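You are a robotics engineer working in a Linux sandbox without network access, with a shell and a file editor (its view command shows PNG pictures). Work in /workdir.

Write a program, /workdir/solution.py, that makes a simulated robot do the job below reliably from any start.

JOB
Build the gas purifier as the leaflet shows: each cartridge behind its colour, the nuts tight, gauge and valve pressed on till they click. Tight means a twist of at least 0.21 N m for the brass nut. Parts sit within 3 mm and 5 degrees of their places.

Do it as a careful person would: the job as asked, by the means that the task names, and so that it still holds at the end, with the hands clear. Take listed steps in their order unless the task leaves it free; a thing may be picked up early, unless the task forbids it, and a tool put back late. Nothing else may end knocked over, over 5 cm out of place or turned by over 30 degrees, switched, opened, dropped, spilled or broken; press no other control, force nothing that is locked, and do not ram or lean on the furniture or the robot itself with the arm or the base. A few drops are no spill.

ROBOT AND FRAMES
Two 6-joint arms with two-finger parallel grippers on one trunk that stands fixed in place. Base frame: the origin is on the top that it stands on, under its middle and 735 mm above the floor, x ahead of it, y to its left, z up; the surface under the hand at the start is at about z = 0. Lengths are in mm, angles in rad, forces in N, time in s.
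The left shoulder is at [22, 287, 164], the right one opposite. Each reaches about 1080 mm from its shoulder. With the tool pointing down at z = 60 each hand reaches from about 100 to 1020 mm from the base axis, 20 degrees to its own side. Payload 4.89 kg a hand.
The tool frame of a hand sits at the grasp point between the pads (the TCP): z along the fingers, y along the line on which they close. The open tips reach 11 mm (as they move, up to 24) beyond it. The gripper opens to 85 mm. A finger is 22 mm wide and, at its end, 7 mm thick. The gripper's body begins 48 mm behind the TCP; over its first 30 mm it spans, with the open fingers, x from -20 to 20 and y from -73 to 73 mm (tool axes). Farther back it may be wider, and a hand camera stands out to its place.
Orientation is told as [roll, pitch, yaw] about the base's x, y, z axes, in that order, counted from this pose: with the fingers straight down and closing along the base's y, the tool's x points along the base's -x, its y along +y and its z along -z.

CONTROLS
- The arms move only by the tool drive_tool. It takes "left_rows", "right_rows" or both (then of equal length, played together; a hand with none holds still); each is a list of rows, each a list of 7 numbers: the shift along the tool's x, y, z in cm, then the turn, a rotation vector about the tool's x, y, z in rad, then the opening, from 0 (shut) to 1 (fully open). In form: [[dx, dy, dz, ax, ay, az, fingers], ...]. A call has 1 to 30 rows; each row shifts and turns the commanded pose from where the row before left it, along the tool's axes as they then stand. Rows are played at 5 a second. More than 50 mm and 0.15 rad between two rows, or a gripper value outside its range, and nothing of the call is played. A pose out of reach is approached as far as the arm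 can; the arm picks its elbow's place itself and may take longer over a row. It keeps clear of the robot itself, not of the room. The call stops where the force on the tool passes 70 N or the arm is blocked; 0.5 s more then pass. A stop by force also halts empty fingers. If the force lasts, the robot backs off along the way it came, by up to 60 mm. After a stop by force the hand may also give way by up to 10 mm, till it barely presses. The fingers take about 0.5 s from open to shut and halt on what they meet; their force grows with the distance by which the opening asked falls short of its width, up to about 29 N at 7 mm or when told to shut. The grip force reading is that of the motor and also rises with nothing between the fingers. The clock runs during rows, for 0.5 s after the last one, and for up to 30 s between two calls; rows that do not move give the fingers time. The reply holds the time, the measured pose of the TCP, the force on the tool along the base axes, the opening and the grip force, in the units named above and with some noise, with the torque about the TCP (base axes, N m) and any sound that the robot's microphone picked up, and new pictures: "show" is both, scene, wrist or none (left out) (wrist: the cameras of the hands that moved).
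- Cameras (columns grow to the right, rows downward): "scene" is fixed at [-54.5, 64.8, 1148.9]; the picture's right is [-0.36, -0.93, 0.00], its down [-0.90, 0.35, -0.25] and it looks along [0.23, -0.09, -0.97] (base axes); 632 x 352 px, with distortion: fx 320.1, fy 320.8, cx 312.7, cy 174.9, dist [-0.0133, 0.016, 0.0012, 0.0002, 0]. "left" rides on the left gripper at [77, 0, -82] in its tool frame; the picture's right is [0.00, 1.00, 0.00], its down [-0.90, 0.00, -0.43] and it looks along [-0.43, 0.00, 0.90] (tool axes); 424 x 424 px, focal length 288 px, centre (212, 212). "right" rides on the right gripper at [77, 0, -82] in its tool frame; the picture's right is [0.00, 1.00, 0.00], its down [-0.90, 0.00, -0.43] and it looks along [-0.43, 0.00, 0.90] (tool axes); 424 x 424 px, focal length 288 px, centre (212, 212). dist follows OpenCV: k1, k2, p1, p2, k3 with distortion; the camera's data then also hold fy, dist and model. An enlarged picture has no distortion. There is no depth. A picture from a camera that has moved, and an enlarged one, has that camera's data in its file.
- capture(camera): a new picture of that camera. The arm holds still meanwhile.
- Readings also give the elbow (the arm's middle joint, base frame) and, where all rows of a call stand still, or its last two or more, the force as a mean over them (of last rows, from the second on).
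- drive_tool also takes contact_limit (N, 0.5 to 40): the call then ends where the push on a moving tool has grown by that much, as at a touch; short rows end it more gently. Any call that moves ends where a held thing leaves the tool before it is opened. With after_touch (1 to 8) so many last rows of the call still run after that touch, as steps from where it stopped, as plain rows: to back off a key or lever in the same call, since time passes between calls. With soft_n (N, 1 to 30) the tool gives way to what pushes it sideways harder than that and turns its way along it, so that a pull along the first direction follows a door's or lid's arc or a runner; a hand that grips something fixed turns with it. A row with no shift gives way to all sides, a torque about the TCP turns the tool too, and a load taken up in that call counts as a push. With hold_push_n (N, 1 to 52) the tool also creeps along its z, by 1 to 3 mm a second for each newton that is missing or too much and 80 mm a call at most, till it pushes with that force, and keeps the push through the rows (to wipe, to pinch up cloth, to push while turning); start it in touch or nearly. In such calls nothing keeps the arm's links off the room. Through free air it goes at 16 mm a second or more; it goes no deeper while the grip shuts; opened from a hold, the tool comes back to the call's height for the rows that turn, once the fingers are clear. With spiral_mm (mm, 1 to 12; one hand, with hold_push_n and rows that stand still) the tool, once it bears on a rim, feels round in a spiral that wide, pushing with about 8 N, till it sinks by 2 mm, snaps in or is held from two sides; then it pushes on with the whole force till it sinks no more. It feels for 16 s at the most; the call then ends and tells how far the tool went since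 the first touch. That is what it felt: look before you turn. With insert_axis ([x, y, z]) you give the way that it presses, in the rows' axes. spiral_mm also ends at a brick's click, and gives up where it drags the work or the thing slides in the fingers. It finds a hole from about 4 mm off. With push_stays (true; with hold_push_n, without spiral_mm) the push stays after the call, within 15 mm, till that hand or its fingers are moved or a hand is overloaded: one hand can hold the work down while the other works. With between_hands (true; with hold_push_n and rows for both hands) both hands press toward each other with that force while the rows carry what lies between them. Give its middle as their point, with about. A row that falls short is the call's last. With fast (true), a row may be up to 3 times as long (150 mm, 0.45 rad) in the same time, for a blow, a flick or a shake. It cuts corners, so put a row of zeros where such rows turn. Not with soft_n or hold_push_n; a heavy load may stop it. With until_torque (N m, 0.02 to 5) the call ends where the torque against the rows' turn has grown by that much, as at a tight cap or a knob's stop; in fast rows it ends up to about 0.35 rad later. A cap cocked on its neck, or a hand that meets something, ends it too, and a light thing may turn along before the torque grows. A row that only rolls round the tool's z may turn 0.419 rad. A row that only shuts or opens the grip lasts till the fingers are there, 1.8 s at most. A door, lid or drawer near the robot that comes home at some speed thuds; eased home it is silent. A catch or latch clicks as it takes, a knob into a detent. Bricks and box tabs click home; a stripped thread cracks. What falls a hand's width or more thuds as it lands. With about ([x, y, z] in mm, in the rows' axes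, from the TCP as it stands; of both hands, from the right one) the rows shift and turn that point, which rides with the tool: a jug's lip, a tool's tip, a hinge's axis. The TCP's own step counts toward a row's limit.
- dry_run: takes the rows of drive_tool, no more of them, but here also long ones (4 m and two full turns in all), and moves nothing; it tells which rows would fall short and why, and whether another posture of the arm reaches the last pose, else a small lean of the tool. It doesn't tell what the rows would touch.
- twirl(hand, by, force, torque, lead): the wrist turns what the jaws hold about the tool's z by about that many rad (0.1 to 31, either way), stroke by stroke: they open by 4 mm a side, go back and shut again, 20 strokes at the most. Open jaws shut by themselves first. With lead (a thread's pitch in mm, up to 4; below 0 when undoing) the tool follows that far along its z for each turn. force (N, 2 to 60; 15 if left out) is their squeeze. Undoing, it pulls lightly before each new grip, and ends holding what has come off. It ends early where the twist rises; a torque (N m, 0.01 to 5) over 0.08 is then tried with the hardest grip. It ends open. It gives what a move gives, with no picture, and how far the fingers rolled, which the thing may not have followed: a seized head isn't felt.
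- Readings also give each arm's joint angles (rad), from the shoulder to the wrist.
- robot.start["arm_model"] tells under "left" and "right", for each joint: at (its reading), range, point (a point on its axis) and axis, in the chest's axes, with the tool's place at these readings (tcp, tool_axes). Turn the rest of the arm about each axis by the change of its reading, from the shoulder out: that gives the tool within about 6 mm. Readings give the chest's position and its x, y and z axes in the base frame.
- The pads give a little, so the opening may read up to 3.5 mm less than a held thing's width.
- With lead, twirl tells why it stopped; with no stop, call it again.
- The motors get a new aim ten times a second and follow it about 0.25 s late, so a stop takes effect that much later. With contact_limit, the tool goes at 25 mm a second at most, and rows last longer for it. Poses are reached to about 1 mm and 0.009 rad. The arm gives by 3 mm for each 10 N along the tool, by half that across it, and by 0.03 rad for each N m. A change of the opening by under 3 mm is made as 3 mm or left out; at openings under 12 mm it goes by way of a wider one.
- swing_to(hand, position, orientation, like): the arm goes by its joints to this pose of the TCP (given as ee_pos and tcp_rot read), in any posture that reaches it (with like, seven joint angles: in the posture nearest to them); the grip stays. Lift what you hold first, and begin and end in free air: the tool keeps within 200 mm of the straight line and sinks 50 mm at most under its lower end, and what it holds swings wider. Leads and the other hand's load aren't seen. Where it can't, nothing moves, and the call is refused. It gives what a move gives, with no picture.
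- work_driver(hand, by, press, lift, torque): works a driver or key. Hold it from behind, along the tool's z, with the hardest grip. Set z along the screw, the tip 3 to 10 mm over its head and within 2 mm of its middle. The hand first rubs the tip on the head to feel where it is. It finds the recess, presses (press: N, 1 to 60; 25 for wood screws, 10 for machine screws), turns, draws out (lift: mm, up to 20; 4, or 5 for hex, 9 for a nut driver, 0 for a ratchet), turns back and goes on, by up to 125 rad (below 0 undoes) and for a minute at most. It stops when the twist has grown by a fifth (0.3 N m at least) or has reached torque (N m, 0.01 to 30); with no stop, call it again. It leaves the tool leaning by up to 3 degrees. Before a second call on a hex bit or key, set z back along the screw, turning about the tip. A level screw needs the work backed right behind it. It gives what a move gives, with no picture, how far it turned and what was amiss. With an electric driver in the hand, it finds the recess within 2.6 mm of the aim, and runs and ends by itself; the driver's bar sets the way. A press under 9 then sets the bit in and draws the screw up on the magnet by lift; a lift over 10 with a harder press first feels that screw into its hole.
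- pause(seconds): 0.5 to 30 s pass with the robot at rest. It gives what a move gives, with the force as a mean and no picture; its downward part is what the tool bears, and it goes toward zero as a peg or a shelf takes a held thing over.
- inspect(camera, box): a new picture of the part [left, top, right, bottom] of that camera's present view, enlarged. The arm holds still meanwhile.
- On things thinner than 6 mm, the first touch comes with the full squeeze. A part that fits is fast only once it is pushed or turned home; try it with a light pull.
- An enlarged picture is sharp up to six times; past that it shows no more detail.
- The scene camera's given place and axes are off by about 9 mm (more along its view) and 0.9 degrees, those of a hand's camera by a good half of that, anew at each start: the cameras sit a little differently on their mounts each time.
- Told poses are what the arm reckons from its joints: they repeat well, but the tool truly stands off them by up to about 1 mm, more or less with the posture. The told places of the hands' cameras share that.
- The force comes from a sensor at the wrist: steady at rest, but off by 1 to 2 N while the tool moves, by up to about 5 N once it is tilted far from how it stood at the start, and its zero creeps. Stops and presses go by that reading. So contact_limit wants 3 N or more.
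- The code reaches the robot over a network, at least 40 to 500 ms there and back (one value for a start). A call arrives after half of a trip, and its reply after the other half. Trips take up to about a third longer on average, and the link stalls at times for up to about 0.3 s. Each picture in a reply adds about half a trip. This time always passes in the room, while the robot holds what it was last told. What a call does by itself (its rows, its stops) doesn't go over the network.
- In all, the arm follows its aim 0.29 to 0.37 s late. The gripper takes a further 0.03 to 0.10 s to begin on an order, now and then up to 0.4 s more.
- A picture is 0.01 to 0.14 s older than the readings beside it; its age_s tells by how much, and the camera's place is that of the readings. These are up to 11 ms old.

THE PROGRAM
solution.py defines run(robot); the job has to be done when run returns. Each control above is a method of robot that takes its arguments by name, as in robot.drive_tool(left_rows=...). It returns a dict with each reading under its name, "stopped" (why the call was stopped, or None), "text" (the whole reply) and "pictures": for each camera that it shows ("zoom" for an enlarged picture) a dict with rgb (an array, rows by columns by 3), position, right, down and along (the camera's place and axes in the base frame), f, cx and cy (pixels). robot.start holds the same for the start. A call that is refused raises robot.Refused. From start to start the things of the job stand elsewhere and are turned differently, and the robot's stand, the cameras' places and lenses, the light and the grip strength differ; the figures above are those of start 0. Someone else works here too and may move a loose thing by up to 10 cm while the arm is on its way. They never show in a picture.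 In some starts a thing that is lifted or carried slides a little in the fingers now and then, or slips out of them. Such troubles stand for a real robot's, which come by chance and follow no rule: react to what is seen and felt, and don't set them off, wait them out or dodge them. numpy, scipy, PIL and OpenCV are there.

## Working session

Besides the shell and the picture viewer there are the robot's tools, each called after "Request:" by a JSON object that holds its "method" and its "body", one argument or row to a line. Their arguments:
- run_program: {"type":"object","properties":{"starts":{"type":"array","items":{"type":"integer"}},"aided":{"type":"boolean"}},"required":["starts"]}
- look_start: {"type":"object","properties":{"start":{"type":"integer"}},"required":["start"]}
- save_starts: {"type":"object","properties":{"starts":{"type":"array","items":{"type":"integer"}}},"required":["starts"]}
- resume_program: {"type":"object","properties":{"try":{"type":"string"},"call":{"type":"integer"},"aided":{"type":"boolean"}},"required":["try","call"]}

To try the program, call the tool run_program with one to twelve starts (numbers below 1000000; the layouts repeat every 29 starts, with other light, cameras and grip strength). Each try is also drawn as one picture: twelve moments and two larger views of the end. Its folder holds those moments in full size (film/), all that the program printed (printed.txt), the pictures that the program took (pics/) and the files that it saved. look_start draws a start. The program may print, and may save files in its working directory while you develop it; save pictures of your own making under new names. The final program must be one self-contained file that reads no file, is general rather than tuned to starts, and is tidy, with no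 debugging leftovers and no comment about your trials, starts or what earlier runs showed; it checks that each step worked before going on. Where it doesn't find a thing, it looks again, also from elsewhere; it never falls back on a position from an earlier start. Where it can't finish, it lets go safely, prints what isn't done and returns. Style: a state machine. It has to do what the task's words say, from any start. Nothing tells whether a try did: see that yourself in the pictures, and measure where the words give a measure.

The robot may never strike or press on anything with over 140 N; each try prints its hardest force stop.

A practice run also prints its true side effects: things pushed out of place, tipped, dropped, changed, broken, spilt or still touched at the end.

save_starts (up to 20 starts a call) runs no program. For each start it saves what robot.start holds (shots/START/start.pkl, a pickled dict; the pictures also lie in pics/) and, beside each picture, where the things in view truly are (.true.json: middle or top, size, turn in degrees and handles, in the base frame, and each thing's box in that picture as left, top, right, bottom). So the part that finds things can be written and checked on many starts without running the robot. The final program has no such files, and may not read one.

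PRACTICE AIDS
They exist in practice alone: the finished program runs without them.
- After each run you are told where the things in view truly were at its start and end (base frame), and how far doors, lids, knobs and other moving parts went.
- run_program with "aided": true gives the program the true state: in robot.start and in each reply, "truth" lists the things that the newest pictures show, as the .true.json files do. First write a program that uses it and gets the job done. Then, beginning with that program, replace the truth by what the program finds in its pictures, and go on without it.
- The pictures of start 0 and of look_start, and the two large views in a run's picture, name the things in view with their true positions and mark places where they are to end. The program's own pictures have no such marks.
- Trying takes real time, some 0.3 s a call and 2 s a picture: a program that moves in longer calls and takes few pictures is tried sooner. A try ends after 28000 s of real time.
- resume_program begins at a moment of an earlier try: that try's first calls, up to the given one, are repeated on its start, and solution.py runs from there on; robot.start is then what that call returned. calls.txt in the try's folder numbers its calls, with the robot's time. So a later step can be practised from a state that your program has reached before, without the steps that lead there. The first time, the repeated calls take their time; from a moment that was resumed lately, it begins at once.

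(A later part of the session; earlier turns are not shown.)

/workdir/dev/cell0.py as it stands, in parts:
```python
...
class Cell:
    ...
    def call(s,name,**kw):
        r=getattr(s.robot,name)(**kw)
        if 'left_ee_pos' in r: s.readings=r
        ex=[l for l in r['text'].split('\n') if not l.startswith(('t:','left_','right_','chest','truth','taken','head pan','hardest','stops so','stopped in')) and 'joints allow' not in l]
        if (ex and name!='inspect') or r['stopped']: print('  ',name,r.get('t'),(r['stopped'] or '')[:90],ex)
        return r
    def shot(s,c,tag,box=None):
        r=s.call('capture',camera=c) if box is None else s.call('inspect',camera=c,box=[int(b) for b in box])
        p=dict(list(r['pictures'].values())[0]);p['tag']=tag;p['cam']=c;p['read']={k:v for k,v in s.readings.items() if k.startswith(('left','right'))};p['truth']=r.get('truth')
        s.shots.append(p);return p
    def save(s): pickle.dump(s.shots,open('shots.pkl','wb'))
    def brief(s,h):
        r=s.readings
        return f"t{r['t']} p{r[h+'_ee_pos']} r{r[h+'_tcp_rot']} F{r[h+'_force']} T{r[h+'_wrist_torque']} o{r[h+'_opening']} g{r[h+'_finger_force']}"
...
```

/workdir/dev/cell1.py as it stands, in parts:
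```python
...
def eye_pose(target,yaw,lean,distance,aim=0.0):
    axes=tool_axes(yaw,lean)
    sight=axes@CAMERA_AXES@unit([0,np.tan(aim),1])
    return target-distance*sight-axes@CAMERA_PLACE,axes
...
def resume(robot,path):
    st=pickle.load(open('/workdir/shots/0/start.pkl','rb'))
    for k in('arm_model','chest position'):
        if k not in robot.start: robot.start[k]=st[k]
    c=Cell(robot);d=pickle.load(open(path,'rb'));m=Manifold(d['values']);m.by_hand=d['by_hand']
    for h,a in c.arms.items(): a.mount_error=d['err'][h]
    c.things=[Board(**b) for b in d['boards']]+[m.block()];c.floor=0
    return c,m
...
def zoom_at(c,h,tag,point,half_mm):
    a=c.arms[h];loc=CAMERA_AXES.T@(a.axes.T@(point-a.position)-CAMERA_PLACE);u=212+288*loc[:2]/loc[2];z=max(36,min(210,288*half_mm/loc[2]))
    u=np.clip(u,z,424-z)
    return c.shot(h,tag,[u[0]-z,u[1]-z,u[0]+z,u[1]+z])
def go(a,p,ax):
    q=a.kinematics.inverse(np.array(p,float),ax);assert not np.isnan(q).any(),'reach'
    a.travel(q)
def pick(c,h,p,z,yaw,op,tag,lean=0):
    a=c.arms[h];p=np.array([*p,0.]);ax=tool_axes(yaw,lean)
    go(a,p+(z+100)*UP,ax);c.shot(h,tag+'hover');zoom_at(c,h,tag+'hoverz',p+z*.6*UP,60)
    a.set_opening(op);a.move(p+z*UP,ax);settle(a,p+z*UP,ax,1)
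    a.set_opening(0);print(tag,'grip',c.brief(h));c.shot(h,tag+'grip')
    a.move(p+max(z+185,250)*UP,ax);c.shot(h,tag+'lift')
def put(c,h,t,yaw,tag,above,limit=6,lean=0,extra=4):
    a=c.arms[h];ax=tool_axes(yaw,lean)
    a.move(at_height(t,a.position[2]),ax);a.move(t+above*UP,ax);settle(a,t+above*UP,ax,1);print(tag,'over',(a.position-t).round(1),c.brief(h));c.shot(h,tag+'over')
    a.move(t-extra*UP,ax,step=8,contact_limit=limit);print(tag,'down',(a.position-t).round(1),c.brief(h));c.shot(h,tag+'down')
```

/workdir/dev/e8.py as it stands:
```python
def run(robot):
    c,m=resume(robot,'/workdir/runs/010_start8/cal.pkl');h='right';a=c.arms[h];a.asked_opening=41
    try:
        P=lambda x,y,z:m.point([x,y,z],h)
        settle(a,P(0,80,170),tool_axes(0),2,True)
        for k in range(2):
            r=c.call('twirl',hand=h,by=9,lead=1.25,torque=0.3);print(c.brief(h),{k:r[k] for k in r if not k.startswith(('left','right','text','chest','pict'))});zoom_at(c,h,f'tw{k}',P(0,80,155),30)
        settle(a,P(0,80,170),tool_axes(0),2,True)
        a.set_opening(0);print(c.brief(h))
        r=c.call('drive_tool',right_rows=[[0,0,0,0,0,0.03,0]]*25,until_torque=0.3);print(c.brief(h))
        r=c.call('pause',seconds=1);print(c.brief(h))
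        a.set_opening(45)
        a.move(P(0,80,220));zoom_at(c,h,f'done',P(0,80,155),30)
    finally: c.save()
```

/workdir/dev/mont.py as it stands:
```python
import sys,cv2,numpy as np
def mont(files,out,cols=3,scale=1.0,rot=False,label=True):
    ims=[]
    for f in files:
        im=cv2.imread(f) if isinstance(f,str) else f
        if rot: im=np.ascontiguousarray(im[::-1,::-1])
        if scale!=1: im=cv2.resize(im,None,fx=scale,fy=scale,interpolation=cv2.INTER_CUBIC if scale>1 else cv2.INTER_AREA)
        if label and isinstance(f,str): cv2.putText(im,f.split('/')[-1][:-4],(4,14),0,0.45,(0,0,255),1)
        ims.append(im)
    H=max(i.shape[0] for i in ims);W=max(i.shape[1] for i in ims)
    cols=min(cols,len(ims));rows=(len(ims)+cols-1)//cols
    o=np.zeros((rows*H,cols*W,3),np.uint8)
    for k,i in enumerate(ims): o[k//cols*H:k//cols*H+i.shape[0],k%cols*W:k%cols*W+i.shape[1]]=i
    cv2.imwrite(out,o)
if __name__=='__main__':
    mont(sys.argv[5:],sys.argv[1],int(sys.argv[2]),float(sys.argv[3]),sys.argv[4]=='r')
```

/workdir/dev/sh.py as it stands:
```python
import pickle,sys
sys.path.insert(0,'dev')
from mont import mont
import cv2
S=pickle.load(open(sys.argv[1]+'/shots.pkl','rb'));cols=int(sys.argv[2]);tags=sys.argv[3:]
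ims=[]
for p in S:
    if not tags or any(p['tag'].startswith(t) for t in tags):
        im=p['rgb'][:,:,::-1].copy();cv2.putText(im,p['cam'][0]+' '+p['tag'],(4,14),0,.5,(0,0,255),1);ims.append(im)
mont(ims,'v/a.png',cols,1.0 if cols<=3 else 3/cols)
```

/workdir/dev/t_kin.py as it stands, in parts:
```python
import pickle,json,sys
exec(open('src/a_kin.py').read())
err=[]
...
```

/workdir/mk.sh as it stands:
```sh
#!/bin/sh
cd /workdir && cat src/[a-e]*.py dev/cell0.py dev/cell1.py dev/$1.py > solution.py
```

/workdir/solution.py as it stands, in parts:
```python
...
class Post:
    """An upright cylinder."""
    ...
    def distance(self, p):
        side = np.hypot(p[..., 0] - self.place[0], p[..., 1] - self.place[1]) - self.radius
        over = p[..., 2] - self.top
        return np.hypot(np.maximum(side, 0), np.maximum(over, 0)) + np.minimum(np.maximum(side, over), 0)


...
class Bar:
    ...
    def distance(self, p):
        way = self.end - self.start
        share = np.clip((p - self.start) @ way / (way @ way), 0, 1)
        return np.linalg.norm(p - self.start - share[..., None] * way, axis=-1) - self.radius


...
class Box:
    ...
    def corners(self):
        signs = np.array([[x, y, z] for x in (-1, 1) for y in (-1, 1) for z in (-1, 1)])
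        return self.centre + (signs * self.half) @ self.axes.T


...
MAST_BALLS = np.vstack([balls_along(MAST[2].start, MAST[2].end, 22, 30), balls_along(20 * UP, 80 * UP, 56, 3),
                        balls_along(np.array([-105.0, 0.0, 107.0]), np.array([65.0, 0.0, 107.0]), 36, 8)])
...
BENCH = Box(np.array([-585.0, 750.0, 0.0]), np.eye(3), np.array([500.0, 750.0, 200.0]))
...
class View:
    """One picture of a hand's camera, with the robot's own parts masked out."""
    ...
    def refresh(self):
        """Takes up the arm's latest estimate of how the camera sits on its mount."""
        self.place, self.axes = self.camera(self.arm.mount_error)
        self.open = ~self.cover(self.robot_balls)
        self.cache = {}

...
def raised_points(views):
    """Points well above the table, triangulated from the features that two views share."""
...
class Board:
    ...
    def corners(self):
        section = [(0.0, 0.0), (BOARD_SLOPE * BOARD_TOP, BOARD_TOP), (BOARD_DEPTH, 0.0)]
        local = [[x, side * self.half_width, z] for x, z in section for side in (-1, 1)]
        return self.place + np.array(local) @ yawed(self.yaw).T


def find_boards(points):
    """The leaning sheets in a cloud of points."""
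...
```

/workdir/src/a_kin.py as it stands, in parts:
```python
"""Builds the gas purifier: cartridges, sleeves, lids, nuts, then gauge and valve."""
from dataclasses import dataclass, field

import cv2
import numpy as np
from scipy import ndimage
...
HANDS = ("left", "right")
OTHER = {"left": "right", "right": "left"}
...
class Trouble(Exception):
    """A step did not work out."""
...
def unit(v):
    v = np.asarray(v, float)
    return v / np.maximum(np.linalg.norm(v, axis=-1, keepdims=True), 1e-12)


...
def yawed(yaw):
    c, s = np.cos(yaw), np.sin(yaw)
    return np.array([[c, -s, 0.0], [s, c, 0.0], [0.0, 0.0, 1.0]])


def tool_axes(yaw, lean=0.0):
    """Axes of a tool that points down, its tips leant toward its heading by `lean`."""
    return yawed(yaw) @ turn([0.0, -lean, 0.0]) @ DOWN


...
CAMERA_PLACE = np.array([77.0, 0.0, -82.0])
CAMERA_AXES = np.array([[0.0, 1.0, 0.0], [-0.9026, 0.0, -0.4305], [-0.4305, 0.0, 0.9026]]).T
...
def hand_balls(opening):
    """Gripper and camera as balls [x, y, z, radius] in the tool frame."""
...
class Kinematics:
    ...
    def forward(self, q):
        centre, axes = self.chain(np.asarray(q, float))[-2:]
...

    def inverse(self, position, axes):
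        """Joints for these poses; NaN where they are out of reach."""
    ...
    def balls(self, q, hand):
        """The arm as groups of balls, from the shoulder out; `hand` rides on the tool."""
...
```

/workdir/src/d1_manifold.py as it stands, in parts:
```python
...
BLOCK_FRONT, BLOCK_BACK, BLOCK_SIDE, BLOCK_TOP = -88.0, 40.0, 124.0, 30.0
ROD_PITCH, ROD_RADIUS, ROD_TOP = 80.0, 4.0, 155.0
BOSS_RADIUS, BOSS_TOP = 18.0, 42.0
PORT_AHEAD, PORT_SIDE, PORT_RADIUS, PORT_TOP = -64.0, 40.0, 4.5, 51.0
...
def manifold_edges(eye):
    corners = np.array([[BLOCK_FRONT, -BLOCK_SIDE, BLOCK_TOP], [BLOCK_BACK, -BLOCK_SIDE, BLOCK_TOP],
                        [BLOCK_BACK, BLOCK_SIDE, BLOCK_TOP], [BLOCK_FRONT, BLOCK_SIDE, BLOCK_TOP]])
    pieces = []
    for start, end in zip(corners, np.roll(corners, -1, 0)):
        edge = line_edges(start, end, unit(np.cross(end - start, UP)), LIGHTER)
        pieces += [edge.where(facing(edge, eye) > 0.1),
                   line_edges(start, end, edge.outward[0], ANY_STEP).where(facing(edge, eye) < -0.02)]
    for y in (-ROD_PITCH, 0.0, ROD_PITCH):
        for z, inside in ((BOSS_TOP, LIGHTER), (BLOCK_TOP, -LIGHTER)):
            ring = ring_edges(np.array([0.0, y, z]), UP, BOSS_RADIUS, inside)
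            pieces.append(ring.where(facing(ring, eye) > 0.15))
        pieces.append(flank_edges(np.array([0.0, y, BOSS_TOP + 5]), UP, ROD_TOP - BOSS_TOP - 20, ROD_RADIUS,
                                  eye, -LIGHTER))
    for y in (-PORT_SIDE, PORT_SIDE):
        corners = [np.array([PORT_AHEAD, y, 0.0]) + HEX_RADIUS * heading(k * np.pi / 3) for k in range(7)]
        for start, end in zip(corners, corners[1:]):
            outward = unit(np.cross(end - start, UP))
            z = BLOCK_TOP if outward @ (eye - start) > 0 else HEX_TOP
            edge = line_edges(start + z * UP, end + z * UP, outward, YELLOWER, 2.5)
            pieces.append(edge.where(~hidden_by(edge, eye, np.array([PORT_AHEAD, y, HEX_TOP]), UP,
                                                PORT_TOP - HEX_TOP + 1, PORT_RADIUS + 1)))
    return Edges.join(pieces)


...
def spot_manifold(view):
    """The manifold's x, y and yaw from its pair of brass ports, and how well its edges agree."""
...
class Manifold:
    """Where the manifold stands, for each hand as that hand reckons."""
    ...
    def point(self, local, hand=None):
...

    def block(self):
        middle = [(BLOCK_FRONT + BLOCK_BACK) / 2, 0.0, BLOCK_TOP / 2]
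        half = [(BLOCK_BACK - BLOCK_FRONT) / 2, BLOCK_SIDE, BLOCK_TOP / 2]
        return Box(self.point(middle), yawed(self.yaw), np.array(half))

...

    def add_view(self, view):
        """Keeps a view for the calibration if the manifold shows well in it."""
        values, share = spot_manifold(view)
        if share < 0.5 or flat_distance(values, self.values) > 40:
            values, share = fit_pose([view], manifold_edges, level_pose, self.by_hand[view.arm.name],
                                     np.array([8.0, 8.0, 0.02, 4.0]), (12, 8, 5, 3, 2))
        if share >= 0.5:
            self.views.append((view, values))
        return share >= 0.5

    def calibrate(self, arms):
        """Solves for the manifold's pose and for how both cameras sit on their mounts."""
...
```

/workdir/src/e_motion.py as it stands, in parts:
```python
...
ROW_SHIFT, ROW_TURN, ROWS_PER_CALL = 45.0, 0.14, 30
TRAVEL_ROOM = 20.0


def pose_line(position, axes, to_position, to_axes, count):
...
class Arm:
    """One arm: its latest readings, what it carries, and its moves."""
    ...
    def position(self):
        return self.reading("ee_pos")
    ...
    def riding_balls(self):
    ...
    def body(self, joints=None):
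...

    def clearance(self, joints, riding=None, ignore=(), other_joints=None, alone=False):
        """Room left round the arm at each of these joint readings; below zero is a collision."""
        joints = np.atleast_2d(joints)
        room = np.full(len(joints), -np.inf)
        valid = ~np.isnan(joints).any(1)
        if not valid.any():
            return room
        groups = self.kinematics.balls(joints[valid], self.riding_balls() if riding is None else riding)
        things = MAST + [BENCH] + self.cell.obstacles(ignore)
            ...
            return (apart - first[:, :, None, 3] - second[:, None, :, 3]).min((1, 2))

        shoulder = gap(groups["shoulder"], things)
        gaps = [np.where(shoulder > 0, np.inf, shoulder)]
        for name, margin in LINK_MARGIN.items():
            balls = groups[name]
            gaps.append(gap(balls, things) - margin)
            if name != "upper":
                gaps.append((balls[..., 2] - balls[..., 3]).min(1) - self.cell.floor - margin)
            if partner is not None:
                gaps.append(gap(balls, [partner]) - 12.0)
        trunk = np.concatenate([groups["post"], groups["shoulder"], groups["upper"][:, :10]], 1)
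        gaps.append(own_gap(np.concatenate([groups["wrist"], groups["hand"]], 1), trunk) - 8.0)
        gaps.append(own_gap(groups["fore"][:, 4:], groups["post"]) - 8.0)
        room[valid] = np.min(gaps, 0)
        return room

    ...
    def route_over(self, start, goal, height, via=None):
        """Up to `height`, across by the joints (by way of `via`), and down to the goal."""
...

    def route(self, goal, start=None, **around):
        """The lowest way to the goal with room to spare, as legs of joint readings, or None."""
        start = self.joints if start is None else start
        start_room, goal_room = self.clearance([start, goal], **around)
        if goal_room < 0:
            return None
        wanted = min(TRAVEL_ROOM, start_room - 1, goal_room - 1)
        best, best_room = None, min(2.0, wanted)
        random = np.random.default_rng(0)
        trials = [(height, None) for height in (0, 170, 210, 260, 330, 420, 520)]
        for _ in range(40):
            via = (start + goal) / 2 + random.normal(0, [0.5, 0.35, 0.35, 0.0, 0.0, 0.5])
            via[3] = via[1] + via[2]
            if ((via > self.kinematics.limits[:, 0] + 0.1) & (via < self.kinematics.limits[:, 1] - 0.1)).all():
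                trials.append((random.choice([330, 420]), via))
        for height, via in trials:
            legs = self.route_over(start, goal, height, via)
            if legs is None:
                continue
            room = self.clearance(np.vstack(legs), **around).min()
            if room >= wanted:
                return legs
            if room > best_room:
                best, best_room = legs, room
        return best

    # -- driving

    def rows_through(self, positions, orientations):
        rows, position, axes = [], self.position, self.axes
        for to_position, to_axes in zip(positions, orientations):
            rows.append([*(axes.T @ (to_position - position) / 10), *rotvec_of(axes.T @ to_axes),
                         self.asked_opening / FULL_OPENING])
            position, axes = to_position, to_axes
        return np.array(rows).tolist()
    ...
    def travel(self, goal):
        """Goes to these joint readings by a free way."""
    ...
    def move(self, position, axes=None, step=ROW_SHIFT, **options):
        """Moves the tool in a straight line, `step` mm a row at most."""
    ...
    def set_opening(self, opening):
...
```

Request:
{"method": "resume_program", "body": {
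  "try": "013_start8",
  "call": 175
}}

```text
start 8: the program ran to its end; ended at 465 s after 14 calls; force stops 0; side effects: none; picture: runs/014_start8/film.png
truly, at the start (base frame, mm): drying cartridge middle [268.0, 171.0, 42.0], turned 11.0 degrees; column sleeve middle [343.0, 70.0, 50.0], turned 79.0 degrees; column lid middle [525.0, -289.0, 11.0], turned -87.0 degrees; oxygen cartridge middle [228.0, 268.0, 42.0], turned -104.0 degrees; column sleeve middle [113.0, 93.0, 50.0], turned 37.0 degrees; column lid middle [135.0, -72.0, 11.0], turned -47.0 degrees; carbon cartridge middle [172.0, 4.0, 42.0], turned 89.0 degrees; column sleeve middle [269.0, 350.0, 50.0], turned -52.0 degrees; brass nut middle [252.0, -345.0, 9.0], turned -54.0 degrees; brass nut middle [380.0, -327.0, 9.0], turned 76.0 degrees; pressure gauge middle [420.0, -267.0, 18.0], turned 48.0 degrees; relief valve middle [373.0, -429.0, 20.0], turned -100.0 degrees; purifier leaflet middle [573.0, 10.0, 133.0], turned -86.0 degrees; pellet case middle [620.0, -520.0, 9.0], turned -8.0 degrees; brown sample box lid flap middle [704.0, -570.0, 2.0], turned to 0.0 degrees (shut 90.0, open 0.0); brown sample box right lid wing middle [792.0, -475.0, 2.0], turned to 0.0 degrees (shut 90.0, open 0.0)
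truly, at the end (base frame, mm): drying cartridge middle [304.0, -40.0, 80.0], turned -24.0 degrees; column sleeve middle [304.0, -40.0, 80.0], turned 61.0 degrees; oxygen cartridge middle [228.0, 268.0, 42.0], turned -104.0 degrees; column sleeve middle [113.0, 93.0, 50.0], turned 37.0 degrees; column lid middle [304.0, -40.0, 133.0], turned 176.0 degrees; carbon cartridge middle [172.0, 4.0, 42.0], turned 89.0 degrees; column sleeve middle [269.0, 350.0, 50.0], turned -52.0 degrees; column lid middle [169.0, -552.0, 11.0], turned -139.0 degrees; brass nut middle [122.0, -290.0, 9.0], turned -99.0 degrees; brass nut middle [252.0, -345.0, 9.0], turned -54.0 degrees; brass nut middle [304.0, -40.0, 152.0], turned 27.0 degrees; pressure gauge middle [420.0, -267.0, 18.0], turned 48.0 degrees; purifier leaflet middle [573.0, 10.0, 133.0], turned -86.0 degrees
truly, parts that move: brown sample box lid flap turns from 90 (shut) to 0 (open) degrees: 0 at the start, 0 to 0 on the way, 0 at the end; brown sample box right lid wing turns from 90 (shut) to 0 (open) degrees: 0 at the start, 0 to 0 on the way, 0 at the end
   err [-0.51  0.96 -0.01] [-0.0719 -0.0036  0.0439]
   err [0.59 0.56 0.19] [ 0.    -0.002  0.   ]
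   err [-0.61 -0.54 -0.01] [ 0.    -0.002  0.   ]
   twirl 439.1 the twist at the wrist rose to the torque asked for ['fingers rolled: 0.611', 'strokes: 2', 'stopped: the twist at the wrist rose to the torque asked for']
t439.1 p[304.4, -39.9, 169.9] r[0.002, -0.002, 0.375] F[-0.3, -0.3, 0.1] T[0.01, -0.05, 0.0] o41.2 g0.0 {'stopped': 'the twist at the wrist rose to the torque asked for', 't': 439.1, 'fingers rolled': 0.611, 'strokes': 2}
   twirl 452.2 the twist at the wrist rose to the torque asked for ['fingers rolled: 0.0', 'strokes: 2', 'stopped: the twist at the wrist rose to the torque asked for']
t452.2 p[304.4, -39.9, 170.0] r[0.0, -0.002, 0.278] F[-0.2, -0.3, -0.4] T[0.03, -0.06, -0.01] o41.6 g0.1 {'stopped': 'the twist at the wrist rose to the torque asked for', 't': 452.2, 'fingers rolled': 0.0, 'strokes': 2}
   err [0.09 0.26 0.39] [ 0.0003 -0.002   0.278 ]
   err [0.09 0.26 0.39] [ 0.    -0.002  0.002]
   err [-0.21 -0.74 -0.91] [ 0.    -0.002  0.002]
t456.8 p[304.0, -40.0, 169.3] r[0.002, -0.002, -0.004] F[0.6, 1.7, 1.3] T[0.2, 0.12, 0.04] o27.6 g30.8
   drive_tool 460.3 stopped in row 7 (right hand): the torque grew by the amount asked; the commanded pose is  []
t460.3 p[303.7, -40.0, 169.3] r[0.0, 0.002, -0.175] F[0.6, -0.6, 0.4] T[0.04, 0.07, -0.13] o27.6 g31.3
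t462.1 p[303.7, -40.0, 169.3] r[0.0, 0.002, -0.164] F[1.4, -0.5, 0.2] T[0.0, 0.13, -0.06] o27.6 g31.2
```

```bash
cd /workdir && cat > dev/e9.py <<'E'
def run(robot):
    c,m=resume(robot,'/workdir/runs/010_start8/cal.pkl');h='right';a=c.arms[h];a.asked_opening=41
    try:
        P=lambda x,y,z:m.point([x,y,z],h)
        a.move(P(0,80,260),tool_axes(0));a.set_opening(85)
        for tag,p,z,op,y in(('g',(420,-267),40,62,40),('v',(373,-429),42,50,-40)):
            pick(c,h,p,z,-0.2,op,tag)
            put(c,h,P(-64,y,38.4+z),0,tag,21,limit=5,extra=2)
            for f in(8,14,20,26):
                r=c.call('drive_tool',right_rows=[[0]*7]*5,hold_push_n=f);print('push',f,round(a.position[2]-z,1),c.brief(h))
                if 'click' in r['text']: print({k:r[k] for k in r if not k.startswith(('left','right','text','chest','pict'))});break
            zoom_at(c,h,tag+'pushz',P(-64,y,50),40)
            r=c.call('drive_tool',right_rows=[[0,0,-0.1,0,0,0,0]]*4,contact_limit=4);print('pull',round(a.position[2]-z,1),c.brief(h))
            a.set_opening(op);a.move(P(-64,y,250));a.set_opening(85);zoom_at(c,h,tag+'donez',P(-64,y,60),50)
        for k,(yaw,lean) in enumerate([(0,0.6),(1.2,0.3)]):
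            go(a,*eye_pose(P(-20,0,80),yaw,lean,330));c.shot(h,f'end{k}',[100,100,324,324])
    finally: c.save()
E
./mk.sh e9
```

```text
(no output)
```

Request:
{"method": "resume_program", "body": {
  "try": "013_start8",
  "call": 175
}}

```text
start 8: the program ran to its end; ended at 500 s after 58 calls; force stops 0; side effects: none; picture: runs/015_start8/film.png
truly, at the start (base frame, mm): drying cartridge middle [268.0, 171.0, 42.0], turned 11.0 degrees; column sleeve middle [343.0, 70.0, 50.0], turned 79.0 degrees; column lid middle [525.0, -289.0, 11.0], turned -87.0 degrees; oxygen cartridge middle [228.0, 268.0, 42.0], turned -104.0 degrees; column sleeve middle [113.0, 93.0, 50.0], turned 37.0 degrees; column lid middle [135.0, -72.0, 11.0], turned -47.0 degrees; carbon cartridge middle [172.0, 4.0, 42.0], turned 89.0 degrees; column sleeve middle [269.0, 350.0, 50.0], turned -52.0 degrees; brass nut middle [252.0, -345.0, 9.0], turned -54.0 degrees; brass nut middle [380.0, -327.0, 9.0], turned 76.0 degrees; pressure gauge middle [420.0, -267.0, 18.0], turned 48.0 degrees; relief valve middle [373.0, -429.0, 20.0], turned -100.0 degrees; purifier leaflet middle [573.0, 10.0, 133.0], turned -86.0 degrees; pellet case middle [620.0, -520.0, 9.0], turned -8.0 degrees; brown sample box lid flap middle [704.0, -570.0, 2.0], turned to 0.0 degrees (shut 90.0, open 0.0); brown sample box right lid wing middle [792.0, -475.0, 2.0], turned to 0.0 degrees (shut 90.0, open 0.0)
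truly, at the end (base frame, mm): drying cartridge middle [304.0, -40.0, 80.0], turned -24.0 degrees; column sleeve middle [304.0, -40.0, 80.0], turned 62.0 degrees; column lid middle [556.0, -355.0, 11.0], turned -87.0 degrees; oxygen cartridge middle [228.0, 268.0, 42.0], turned -104.0 degrees; column sleeve middle [113.0, 93.0, 50.0], turned 37.0 degrees; column lid middle [304.0, -40.0, 133.0], turned 177.0 degrees; carbon cartridge middle [172.0, 4.0, 42.0], turned 89.0 degrees; column sleeve middle [269.0, 350.0, 50.0], turned -52.0 degrees; brass nut middle [304.0, -40.0, 152.0], turned 79.0 degrees; pressure gauge middle [240.0, -80.0, 53.0], turned 60.0 degrees; relief valve middle [240.0, -160.0, 55.0], turned -89.0 degrees; purifier leaflet middle [573.0, 10.0, 133.0], turned -86.0 degrees
truly, parts that move: brown sample box lid flap turns from 90 (shut) to 0 (open) degrees: 0 at the start, 0 to 0 on the way, 0 at the end; brown sample box right lid wing turns from 90 (shut) to 0 (open) degrees: 0 at the start, 0 to 0 on the way, 0 at the end; brown sample box lid turns from 90 (shut) to 0 (open) degrees: 0 at the start, 0 to 0 on the way, 0 at the end
g grip t433.7 p[420.1, -267.3, 39.9] r[0.0, 0.0, -0.197] F[-0.3, -0.6, 0.1] T[0.01, 0.02, 0.01] o39.5 g31.3
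g over [-0.2  0.3 20.4] t441.6 p[240.1, -79.9, 98.4] r[-0.003, 0.004, -0.004] F[0.2, -0.4, -1.1] T[0.04, 0.01, 0.01] o39.5 g30.4
g down [-0.   0.4 -1.7] t443.8 p[240.3, -79.8, 76.3] r[0.004, -0.003, -0.004] F[-0.2, -0.8, 1.0] T[0.04, -0.04, 0.0] o39.5 g30.6
push 8 36.2 t446.2 p[240.5, -79.7, 76.2] r[0.002, -0.002, -0.004] F[-1.2, -1.2, 6.4] T[-0.04, -0.05, 0.01] o39.5 g31.1
push 14 36.0 t448.2 p[240.8, -79.6, 76.0] r[0.002, -0.002, -0.004] F[-2.5, -2.7, 14.6] T[-0.07, 0.05, 0.02] o39.5 g30.4
   drive_tool 450.2  ['heard: snap']
push 20 34.9 t450.2 p[240.7, -80.2, 74.9] r[0.009, -0.002, -0.004] F[-4.3, -2.4, 16.8] T[0.07, 0.02, 0.04] o39.5 g30.8
push 26 34.4 t452.1 p[240.9, -80.1, 74.4] r[0.004, -0.004, -0.005] F[-5.7, -5.6, 25.8] T[-0.1, 0.07, -0.03] o39.5 g31.0
   drive_tool 454.0 stopped in row 2 (right hand): the force on the tool changed by as much as was asked; the  []
pull 33.9 t454.0 p[240.7, -80.3, 73.9] r[0.004, -0.004, -0.005] F[0.1, -0.3, 0.8] T[0.06, -0.02, -0.02] o39.5 g30.8
v grip t468.4 p[373.0, -428.9, 41.8] r[-0.004, -0.002, -0.197] F[-0.6, -0.5, 0.7] T[0.01, -0.06, -0.01] o27.6 g30.5
v over [ 0.5  0.1 21. ] t476.6 p[240.8, -160.1, 101.0] r[-0.002, 0.0, -0.002] F[0.1, 0.4, -0.1] T[-0.06, 0.0, 0.03] o27.6 g31.0
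   drive_tool 479.0 stopped in row 3 (right hand): the force on the tool changed by as much as was asked; the  []
v down [-0.1  0.2  3.5] t479.0 p[240.2, -160.0, 83.5] r[-0.002, 0.0, -0.002] F[-0.6, -0.8, 1.0] T[-0.03, -0.01, 0.0] o27.6 g30.8
push 8 40.5 t481.4 p[240.5, -160.0, 82.5] r[-0.002, 0.002, -0.002] F[-1.0, -0.7, 5.6] T[-0.1, 0.09, 0.01] o27.6 g30.5
push 14 39.0 t483.4 p[240.5, -159.9, 81.0] r[-0.003, 0.002, -0.002] F[-2.7, -2.0, 13.5] T[-0.1, 0.1, 0.0] o27.6 g30.9
   drive_tool 485.4  ['heard: snap']
push 20 34.9 t485.4 p[240.7, -159.8, 76.9] r[-0.003, 0.0, -0.002] F[-4.7, -3.1, 17.3] T[-0.12, 0.08, 0.0] o27.6 g30.9
push 26 34.3 t487.4 p[240.8, -160.0, 76.3] r[-0.003, 0.0, -0.002] F[-6.4, -4.3, 24.2] T[-0.11, 0.06, 0.0] o27.6 g31.3
   drive_tool 489.1 stopped in row 3 (right hand): the force on the tool changed by as much as was asked; the  []
pull 34.3 t489.1 p[240.7, -160.1, 76.3] r[-0.002, -0.002, -0.002] F[-0.1, -0.7, -0.1] T[0.06, -0.09, 0.01] o27.6 g31.0
```

```bash
cd /workdir; python3 dev/sh.py runs/015_start8 4 ghoverz ggrip gover gpushz gdonez vhoverz vgrip vover vpushz vdonez end
```

```text
(no output)
```

View /workdir/v/a.png

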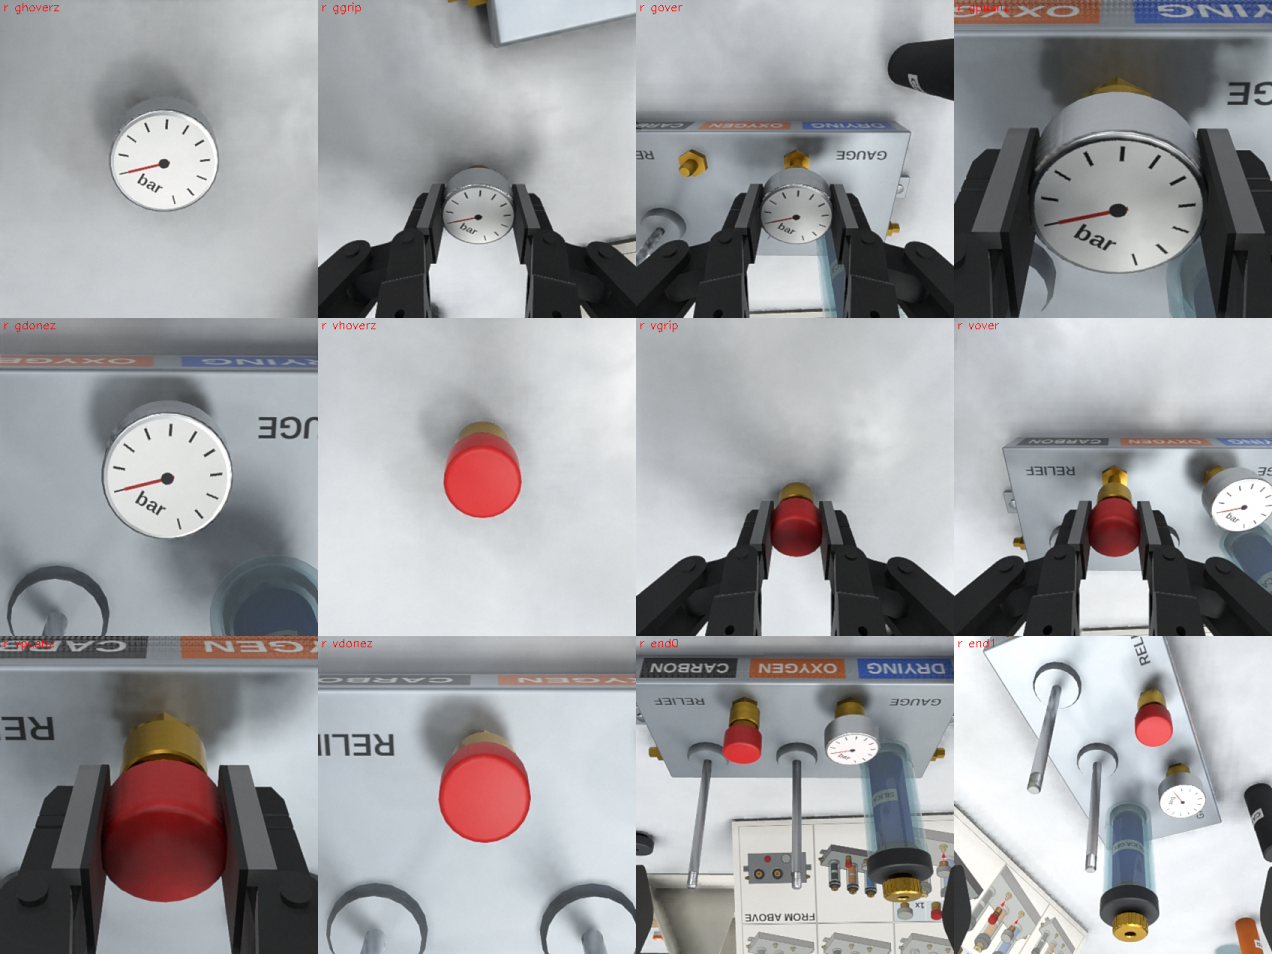

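```bash
cd /workdir
cat > src/f_cell.py <<'E'


# ---------------------------------------------------------------- the work cell

PICTURE_SIZE, FOCAL = 424, 288.0
OVER_LEAFLETS = 280.0


def high_pose(inward, lean=0.0):
    """Joints that hold the hand high over the table, with the arm turned `inward`."""
    return np.array([inward, 0.0, 1.05, 1.05 + lean, np.pi / 2, 0.0])


class Cell:
    """The robot and what is known of the things round it."""

    def __init__(self, robot):
        self.robot, self.readings = robot, robot.start
        self.arms = {hand: Arm(self, hand) for hand in HANDS}
        self.floor = OVER_LEAFLETS
        self.manifold, self.boards, self.parts = None, [], []

    def call(self, control, **arguments):
        try:
            reply = getattr(self.robot, control)(**arguments)
        except self.robot.Refused as refusal:
            raise Trouble(f"{control} was refused: {refusal}") from refusal
        if "left_ee_pos" in reply:
            self.readings = reply
        return reply

    def obstacles(self, ignore=()):
        fixed = self.boards + ([] if self.manifold is None else self.manifold.solids())
        return fixed + [part for part in self.parts if part not in ignore]

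    def look(self, arm, points=None):
        """A new view from this hand, enlarged round `points` if they are given."""
        if points is None:
            picture = self.call("capture", camera=arm.name)["pictures"][arm.name]
        else:
            local = ((points - arm.position) @ arm.axes - CAMERA_PLACE) @ CAMERA_AXES
            pixels = np.clip(PICTURE_SIZE / 2 + FOCAL * local[:, :2] / np.maximum(local[:, 2:], 20), 0, PICTURE_SIZE)
            half = int(np.clip(np.ptp(pixels, axis=0).max() / 2 + 14, 36, PICTURE_SIZE / 2))
            x, y = np.clip((pixels.min(0) + pixels.max(0)) / 2, half, PICTURE_SIZE - half).astype(int).tolist()
            picture = self.call("inspect", camera=arm.name, box=[x - half, y - half, x + half, y + half])
            picture = picture["pictures"]["zoom"]
        own = arm.kinematics.balls(arm.joints, hand_balls(arm.opening))
        fingers = own.pop("hand") + [0, 0, 0, 1.0]
        rest = np.vstack([*own.values(), self.arms[OTHER[arm.name]].body(), MAST_BALLS]) + [0, 0, 0, 7.0]
        return View(picture, arm, np.vstack([fingers, rest]))

    def vantages(self, arm, target, yaw, distance, lean=0.0):
        """Joints from which the hand's camera sees `target`, those most like the asked ones first."""
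        choices = sorted(product((0, 60, 130, 210), (0.0, -0.3, 0.3, -0.6), (0.0, -0.3, 0.3), (-0.08, -0.33)),
                         key=lambda c: c[0] + 200 * abs(c[1]) + 250 * abs(c[2]) + 200 * abs(c[3]))
        positions, orientations = [], []
        for farther, more_lean, right, down in choices:
            axes = tool_axes(yaw, lean + more_lean)
            sight = CAMERA_AXES @ unit([right, down, 1.0])
            positions.append(target - axes @ ((distance + farther) * sight + CAMERA_PLACE))
            orientations.append(axes)
        joints = arm.kinematics.inverse(np.array(positions), np.array(orientations))
        return joints[arm.clearance(joints, floor=OVER_PARTS) > 15]

    def go_to_see(self, arm, target, yaw, distance, lean=0.0):
        """Brings the hand's camera to a place from which it sees `target`; False if there is none."""
        for joints in self.vantages(arm, target, yaw, distance, lean)[:2]:
            if arm.route(joints) is not None:
                arm.travel(joints)
                return True
        return False
E
python3 - <<'E'
s=open('src/a_kin.py').read()
s=s.replace("from dataclasses import dataclass, field\n","from dataclasses import dataclass, field\nfrom enum import Enum, auto\nfrom itertools import permutations, product\n")
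open('src/a_kin.py','w').write(s)
s=open('src/d1_manifold.py').read()
a=s.index("    def block(self):");b=s.index("    def add_view")
s=s[:a]+'''    def box(self, low, high):
        low, high = np.array(low, float), np.array(high, float)
        return Box(self.point((low + high) / 2), yawed(self.yaw), (high - low) / 2)

    def envelope(self):
        return self.box([BLOCK_FRONT, -BLOCK_SIDE, 0], [BLOCK_BACK, BLOCK_SIDE, ROD_TOP])

    def solids(self):
        """The block, the lugs and hose nipples on its ends, the rods and the ports."""
        return [self.box([BLOCK_FRONT, -BLOCK_SIDE, 0], [BLOCK_BACK, BLOCK_SIDE, BLOCK_TOP]),
                self.box([-38, -BLOCK_SIDE - 22, 0], [32, BLOCK_SIDE + 22, 24]),
                *(Post(self.point([0, y, 0]), ROD_RADIUS, ROD_TOP) for y in ROD_SIDES),
                *(Post(self.point([PORT_AHEAD, y, 0]), PORT_RADIUS, PORT_TOP) for y in (-PORT_SIDE, PORT_SIDE))]

'''+s[b:]
s=s.replace("BOSS_RADIUS, BOSS_TOP =","ROD_SIDES = (ROD_PITCH, 0.0, -ROD_PITCH)\nBOSS_RADIUS, BOSS_TOP =",1).replace("for y in (-ROD_PITCH, 0.0, ROD_PITCH):","for y in ROD_SIDES:")
open('src/d1_manifold.py','w').write(s)
s=open('src/e_motion.py').read()
s=s.replace("TRAVEL_ROOM = 20.0\n","TRAVEL_ROOM = 20.0\nOVER_PARTS = 112.0\n")
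s=s.replace("other_joints=None, alone=False):","other_joints=None, alone=False, floor=0.0):").replace("- self.cell.floor - margin","- max(floor, self.cell.floor) - margin")
a=s.index("    def route(self");b=s.index("    # -- driving")
s=s[:a]+'''    def route(self, goal, start=None, **around):
        """The lowest way to the goal that passes over all loose parts with room to spare, or None.

        It comes as legs of joint readings. Room may be short only while leaving or arriving."""
        start = self.joints if start is None else start
        if self.clearance(goal, **around)[0] < 0:
            return None
        riding = around.get("riding", self.riding_balls())
        hang = max((riding[:, 3] - riding[:, :3] @ self.kinematics.forward(q)[1][2]).max() for q in (start, goal))
        trials = [(OVER_PARTS + hang + more, None) for more in (0, 35, 70, 120, 190, 280, 380)] + [(0.0, None)]
        random = np.random.default_rng(0)
        for _ in range(40):
            via = (start + goal) / 2 + random.normal(0, [0.5, 0.35, 0.35, 0.0, 0.0, 0.5])
            via[3] = via[1] + via[2]
            inside = (via > self.kinematics.limits[:, 0] + 0.1) & (via < self.kinematics.limits[:, 1] - 0.1)
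            if inside.all() and self.kinematics.forward(via)[0][2] > OVER_PARTS + hang:
                trials.append((random.choice([0.0, 330.0, 420.0]), via))
        best, best_room = None, 3.0
        for height, via in trials:
            legs = self.route_over(start, goal, height, via)
            if legs is None:
                continue
            room = self.clearance(np.vstack([start, *legs]), **around)
            ends = np.minimum(np.maximum.accumulate(room), np.maximum.accumulate(room[::-1])[::-1])
            tightest = room[room < ends - 1.5].min(initial=np.inf)
            if tightest >= TRAVEL_ROOM:
                return legs
            if tightest > best_room:
                best, best_room = legs, tightest
        return best

'''+s[b:]
open('src/e_motion.py','w').write(s)
E
cat > dev/rec.py <<'E'
import pickle,time
SHOTS=[];TAG=['']
_call=Cell.call
def _rec(s,name,**kw):
    r=_call(s,name,**kw)
    ex=[l for l in r['text'].split('\n') if not l.startswith(('t:','left_','right_','chest','truth','taken','head pan','hardest','stops so','stopped')) and 'joints allow' not in l]
    if name in('capture','inspect'):
        p=dict(list(r['pictures'].values())[0]);p.update(tag=TAG[0],cam=kw['camera'],read={k:v for k,v in s.readings.items() if k.startswith(('left','right'))},truth=r.get('truth'),t=s.readings['t'],err=s.arms[kw['camera']].mount_error.copy())
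        SHOTS.append(p)
    elif ex or (r['stopped'] and 'as much as was asked' not in r['stopped']): LOG('  ',name,r.get('t'),(r['stopped'] or '')[:100],ex)
    return r
Cell.call=_rec
_log=open('log.txt','w')
def LOG(*a): print(*a,file=_log,flush=True)
E
cat > dev/s1.py <<'E'
OV={'left':[(0.5,-0.6),(0.5,-0.1),(0,-0.1),(0,-0.55),(-0.7,-0.6)],'right':[(-0.6,-0.6),(0,-0.55),(0,-0.1),(0.6,-0.1),(0.6,-0.6),(1.15,-0.6),(1.15,-0.2)]}
def run(robot):
    c=Cell(robot);V=[]
    try:
        for a in c.arms.values(): a.travel(high_pose(a.joints[0]))
        c.arms['right'].travel(high_pose(-0.3))
        for h in HANDS:
            a=c.arms[h]
            for k,o in enumerate(OV[h]):
                TAG[0]=f'ov{k}';a.travel(high_pose(*o));V.append(c.look(a))
            a.travel(high_pose(-0.3))
        m=c.manifold=Manifold(max([spot_manifold(v) for v in V],key=lambda f:f[1])[0])
        for v in V: m.add_view(v)
        m.calibrate(c.arms)
        for v in V: v.refresh()
        P=raised_points(V);c.boards=find_boards(P[m.envelope().distance(P)>20]);c.floor=0
        n={}
        for h in HANDS:
            a=c.arms[h];n[h]=0
            for k,(dy,lean,dist) in enumerate([(-2.4,0,290),(-1.3,0,370),(-1.2,0,260),(0,0,260),(0,0.3,330),(1.2,0,260),(1.3,0,370),(2.4,0,290)]):
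                if c.go_to_see(a,m.point([-20,0,55]),m.yaw+dy,dist,lean):
                    TAG[0]=f'cal{k}';n[h]+=m.add_view(c.look(a,m.envelope().corners()))
            a.travel(high_pose(-0.3))
        r=m.calibrate(c.arms)
        print(round(r,2),n,m.values.round(2),[(b.place.round().tolist()[:2],round(float(b.yaw),2),round(b.half_width)) for b in c.boards])
        pickle.dump(dict(err={h:a.mount_error for h,a in c.arms.items()},values=m.values,by_hand=m.by_hand,boards=[vars(t) for t in c.boards]),open('cal.pkl','wb'))
    finally: pickle.dump(SHOTS,open('shots.pkl','wb'))
E
cat > mk.sh <<'E'
#!/bin/sh
cd /workdir && cat src/*.py dev/rec.py dev/$1.py > solution.py && python3 -m py_compile solution.py
E
./mk.sh s1
```

```text
(no output)
```

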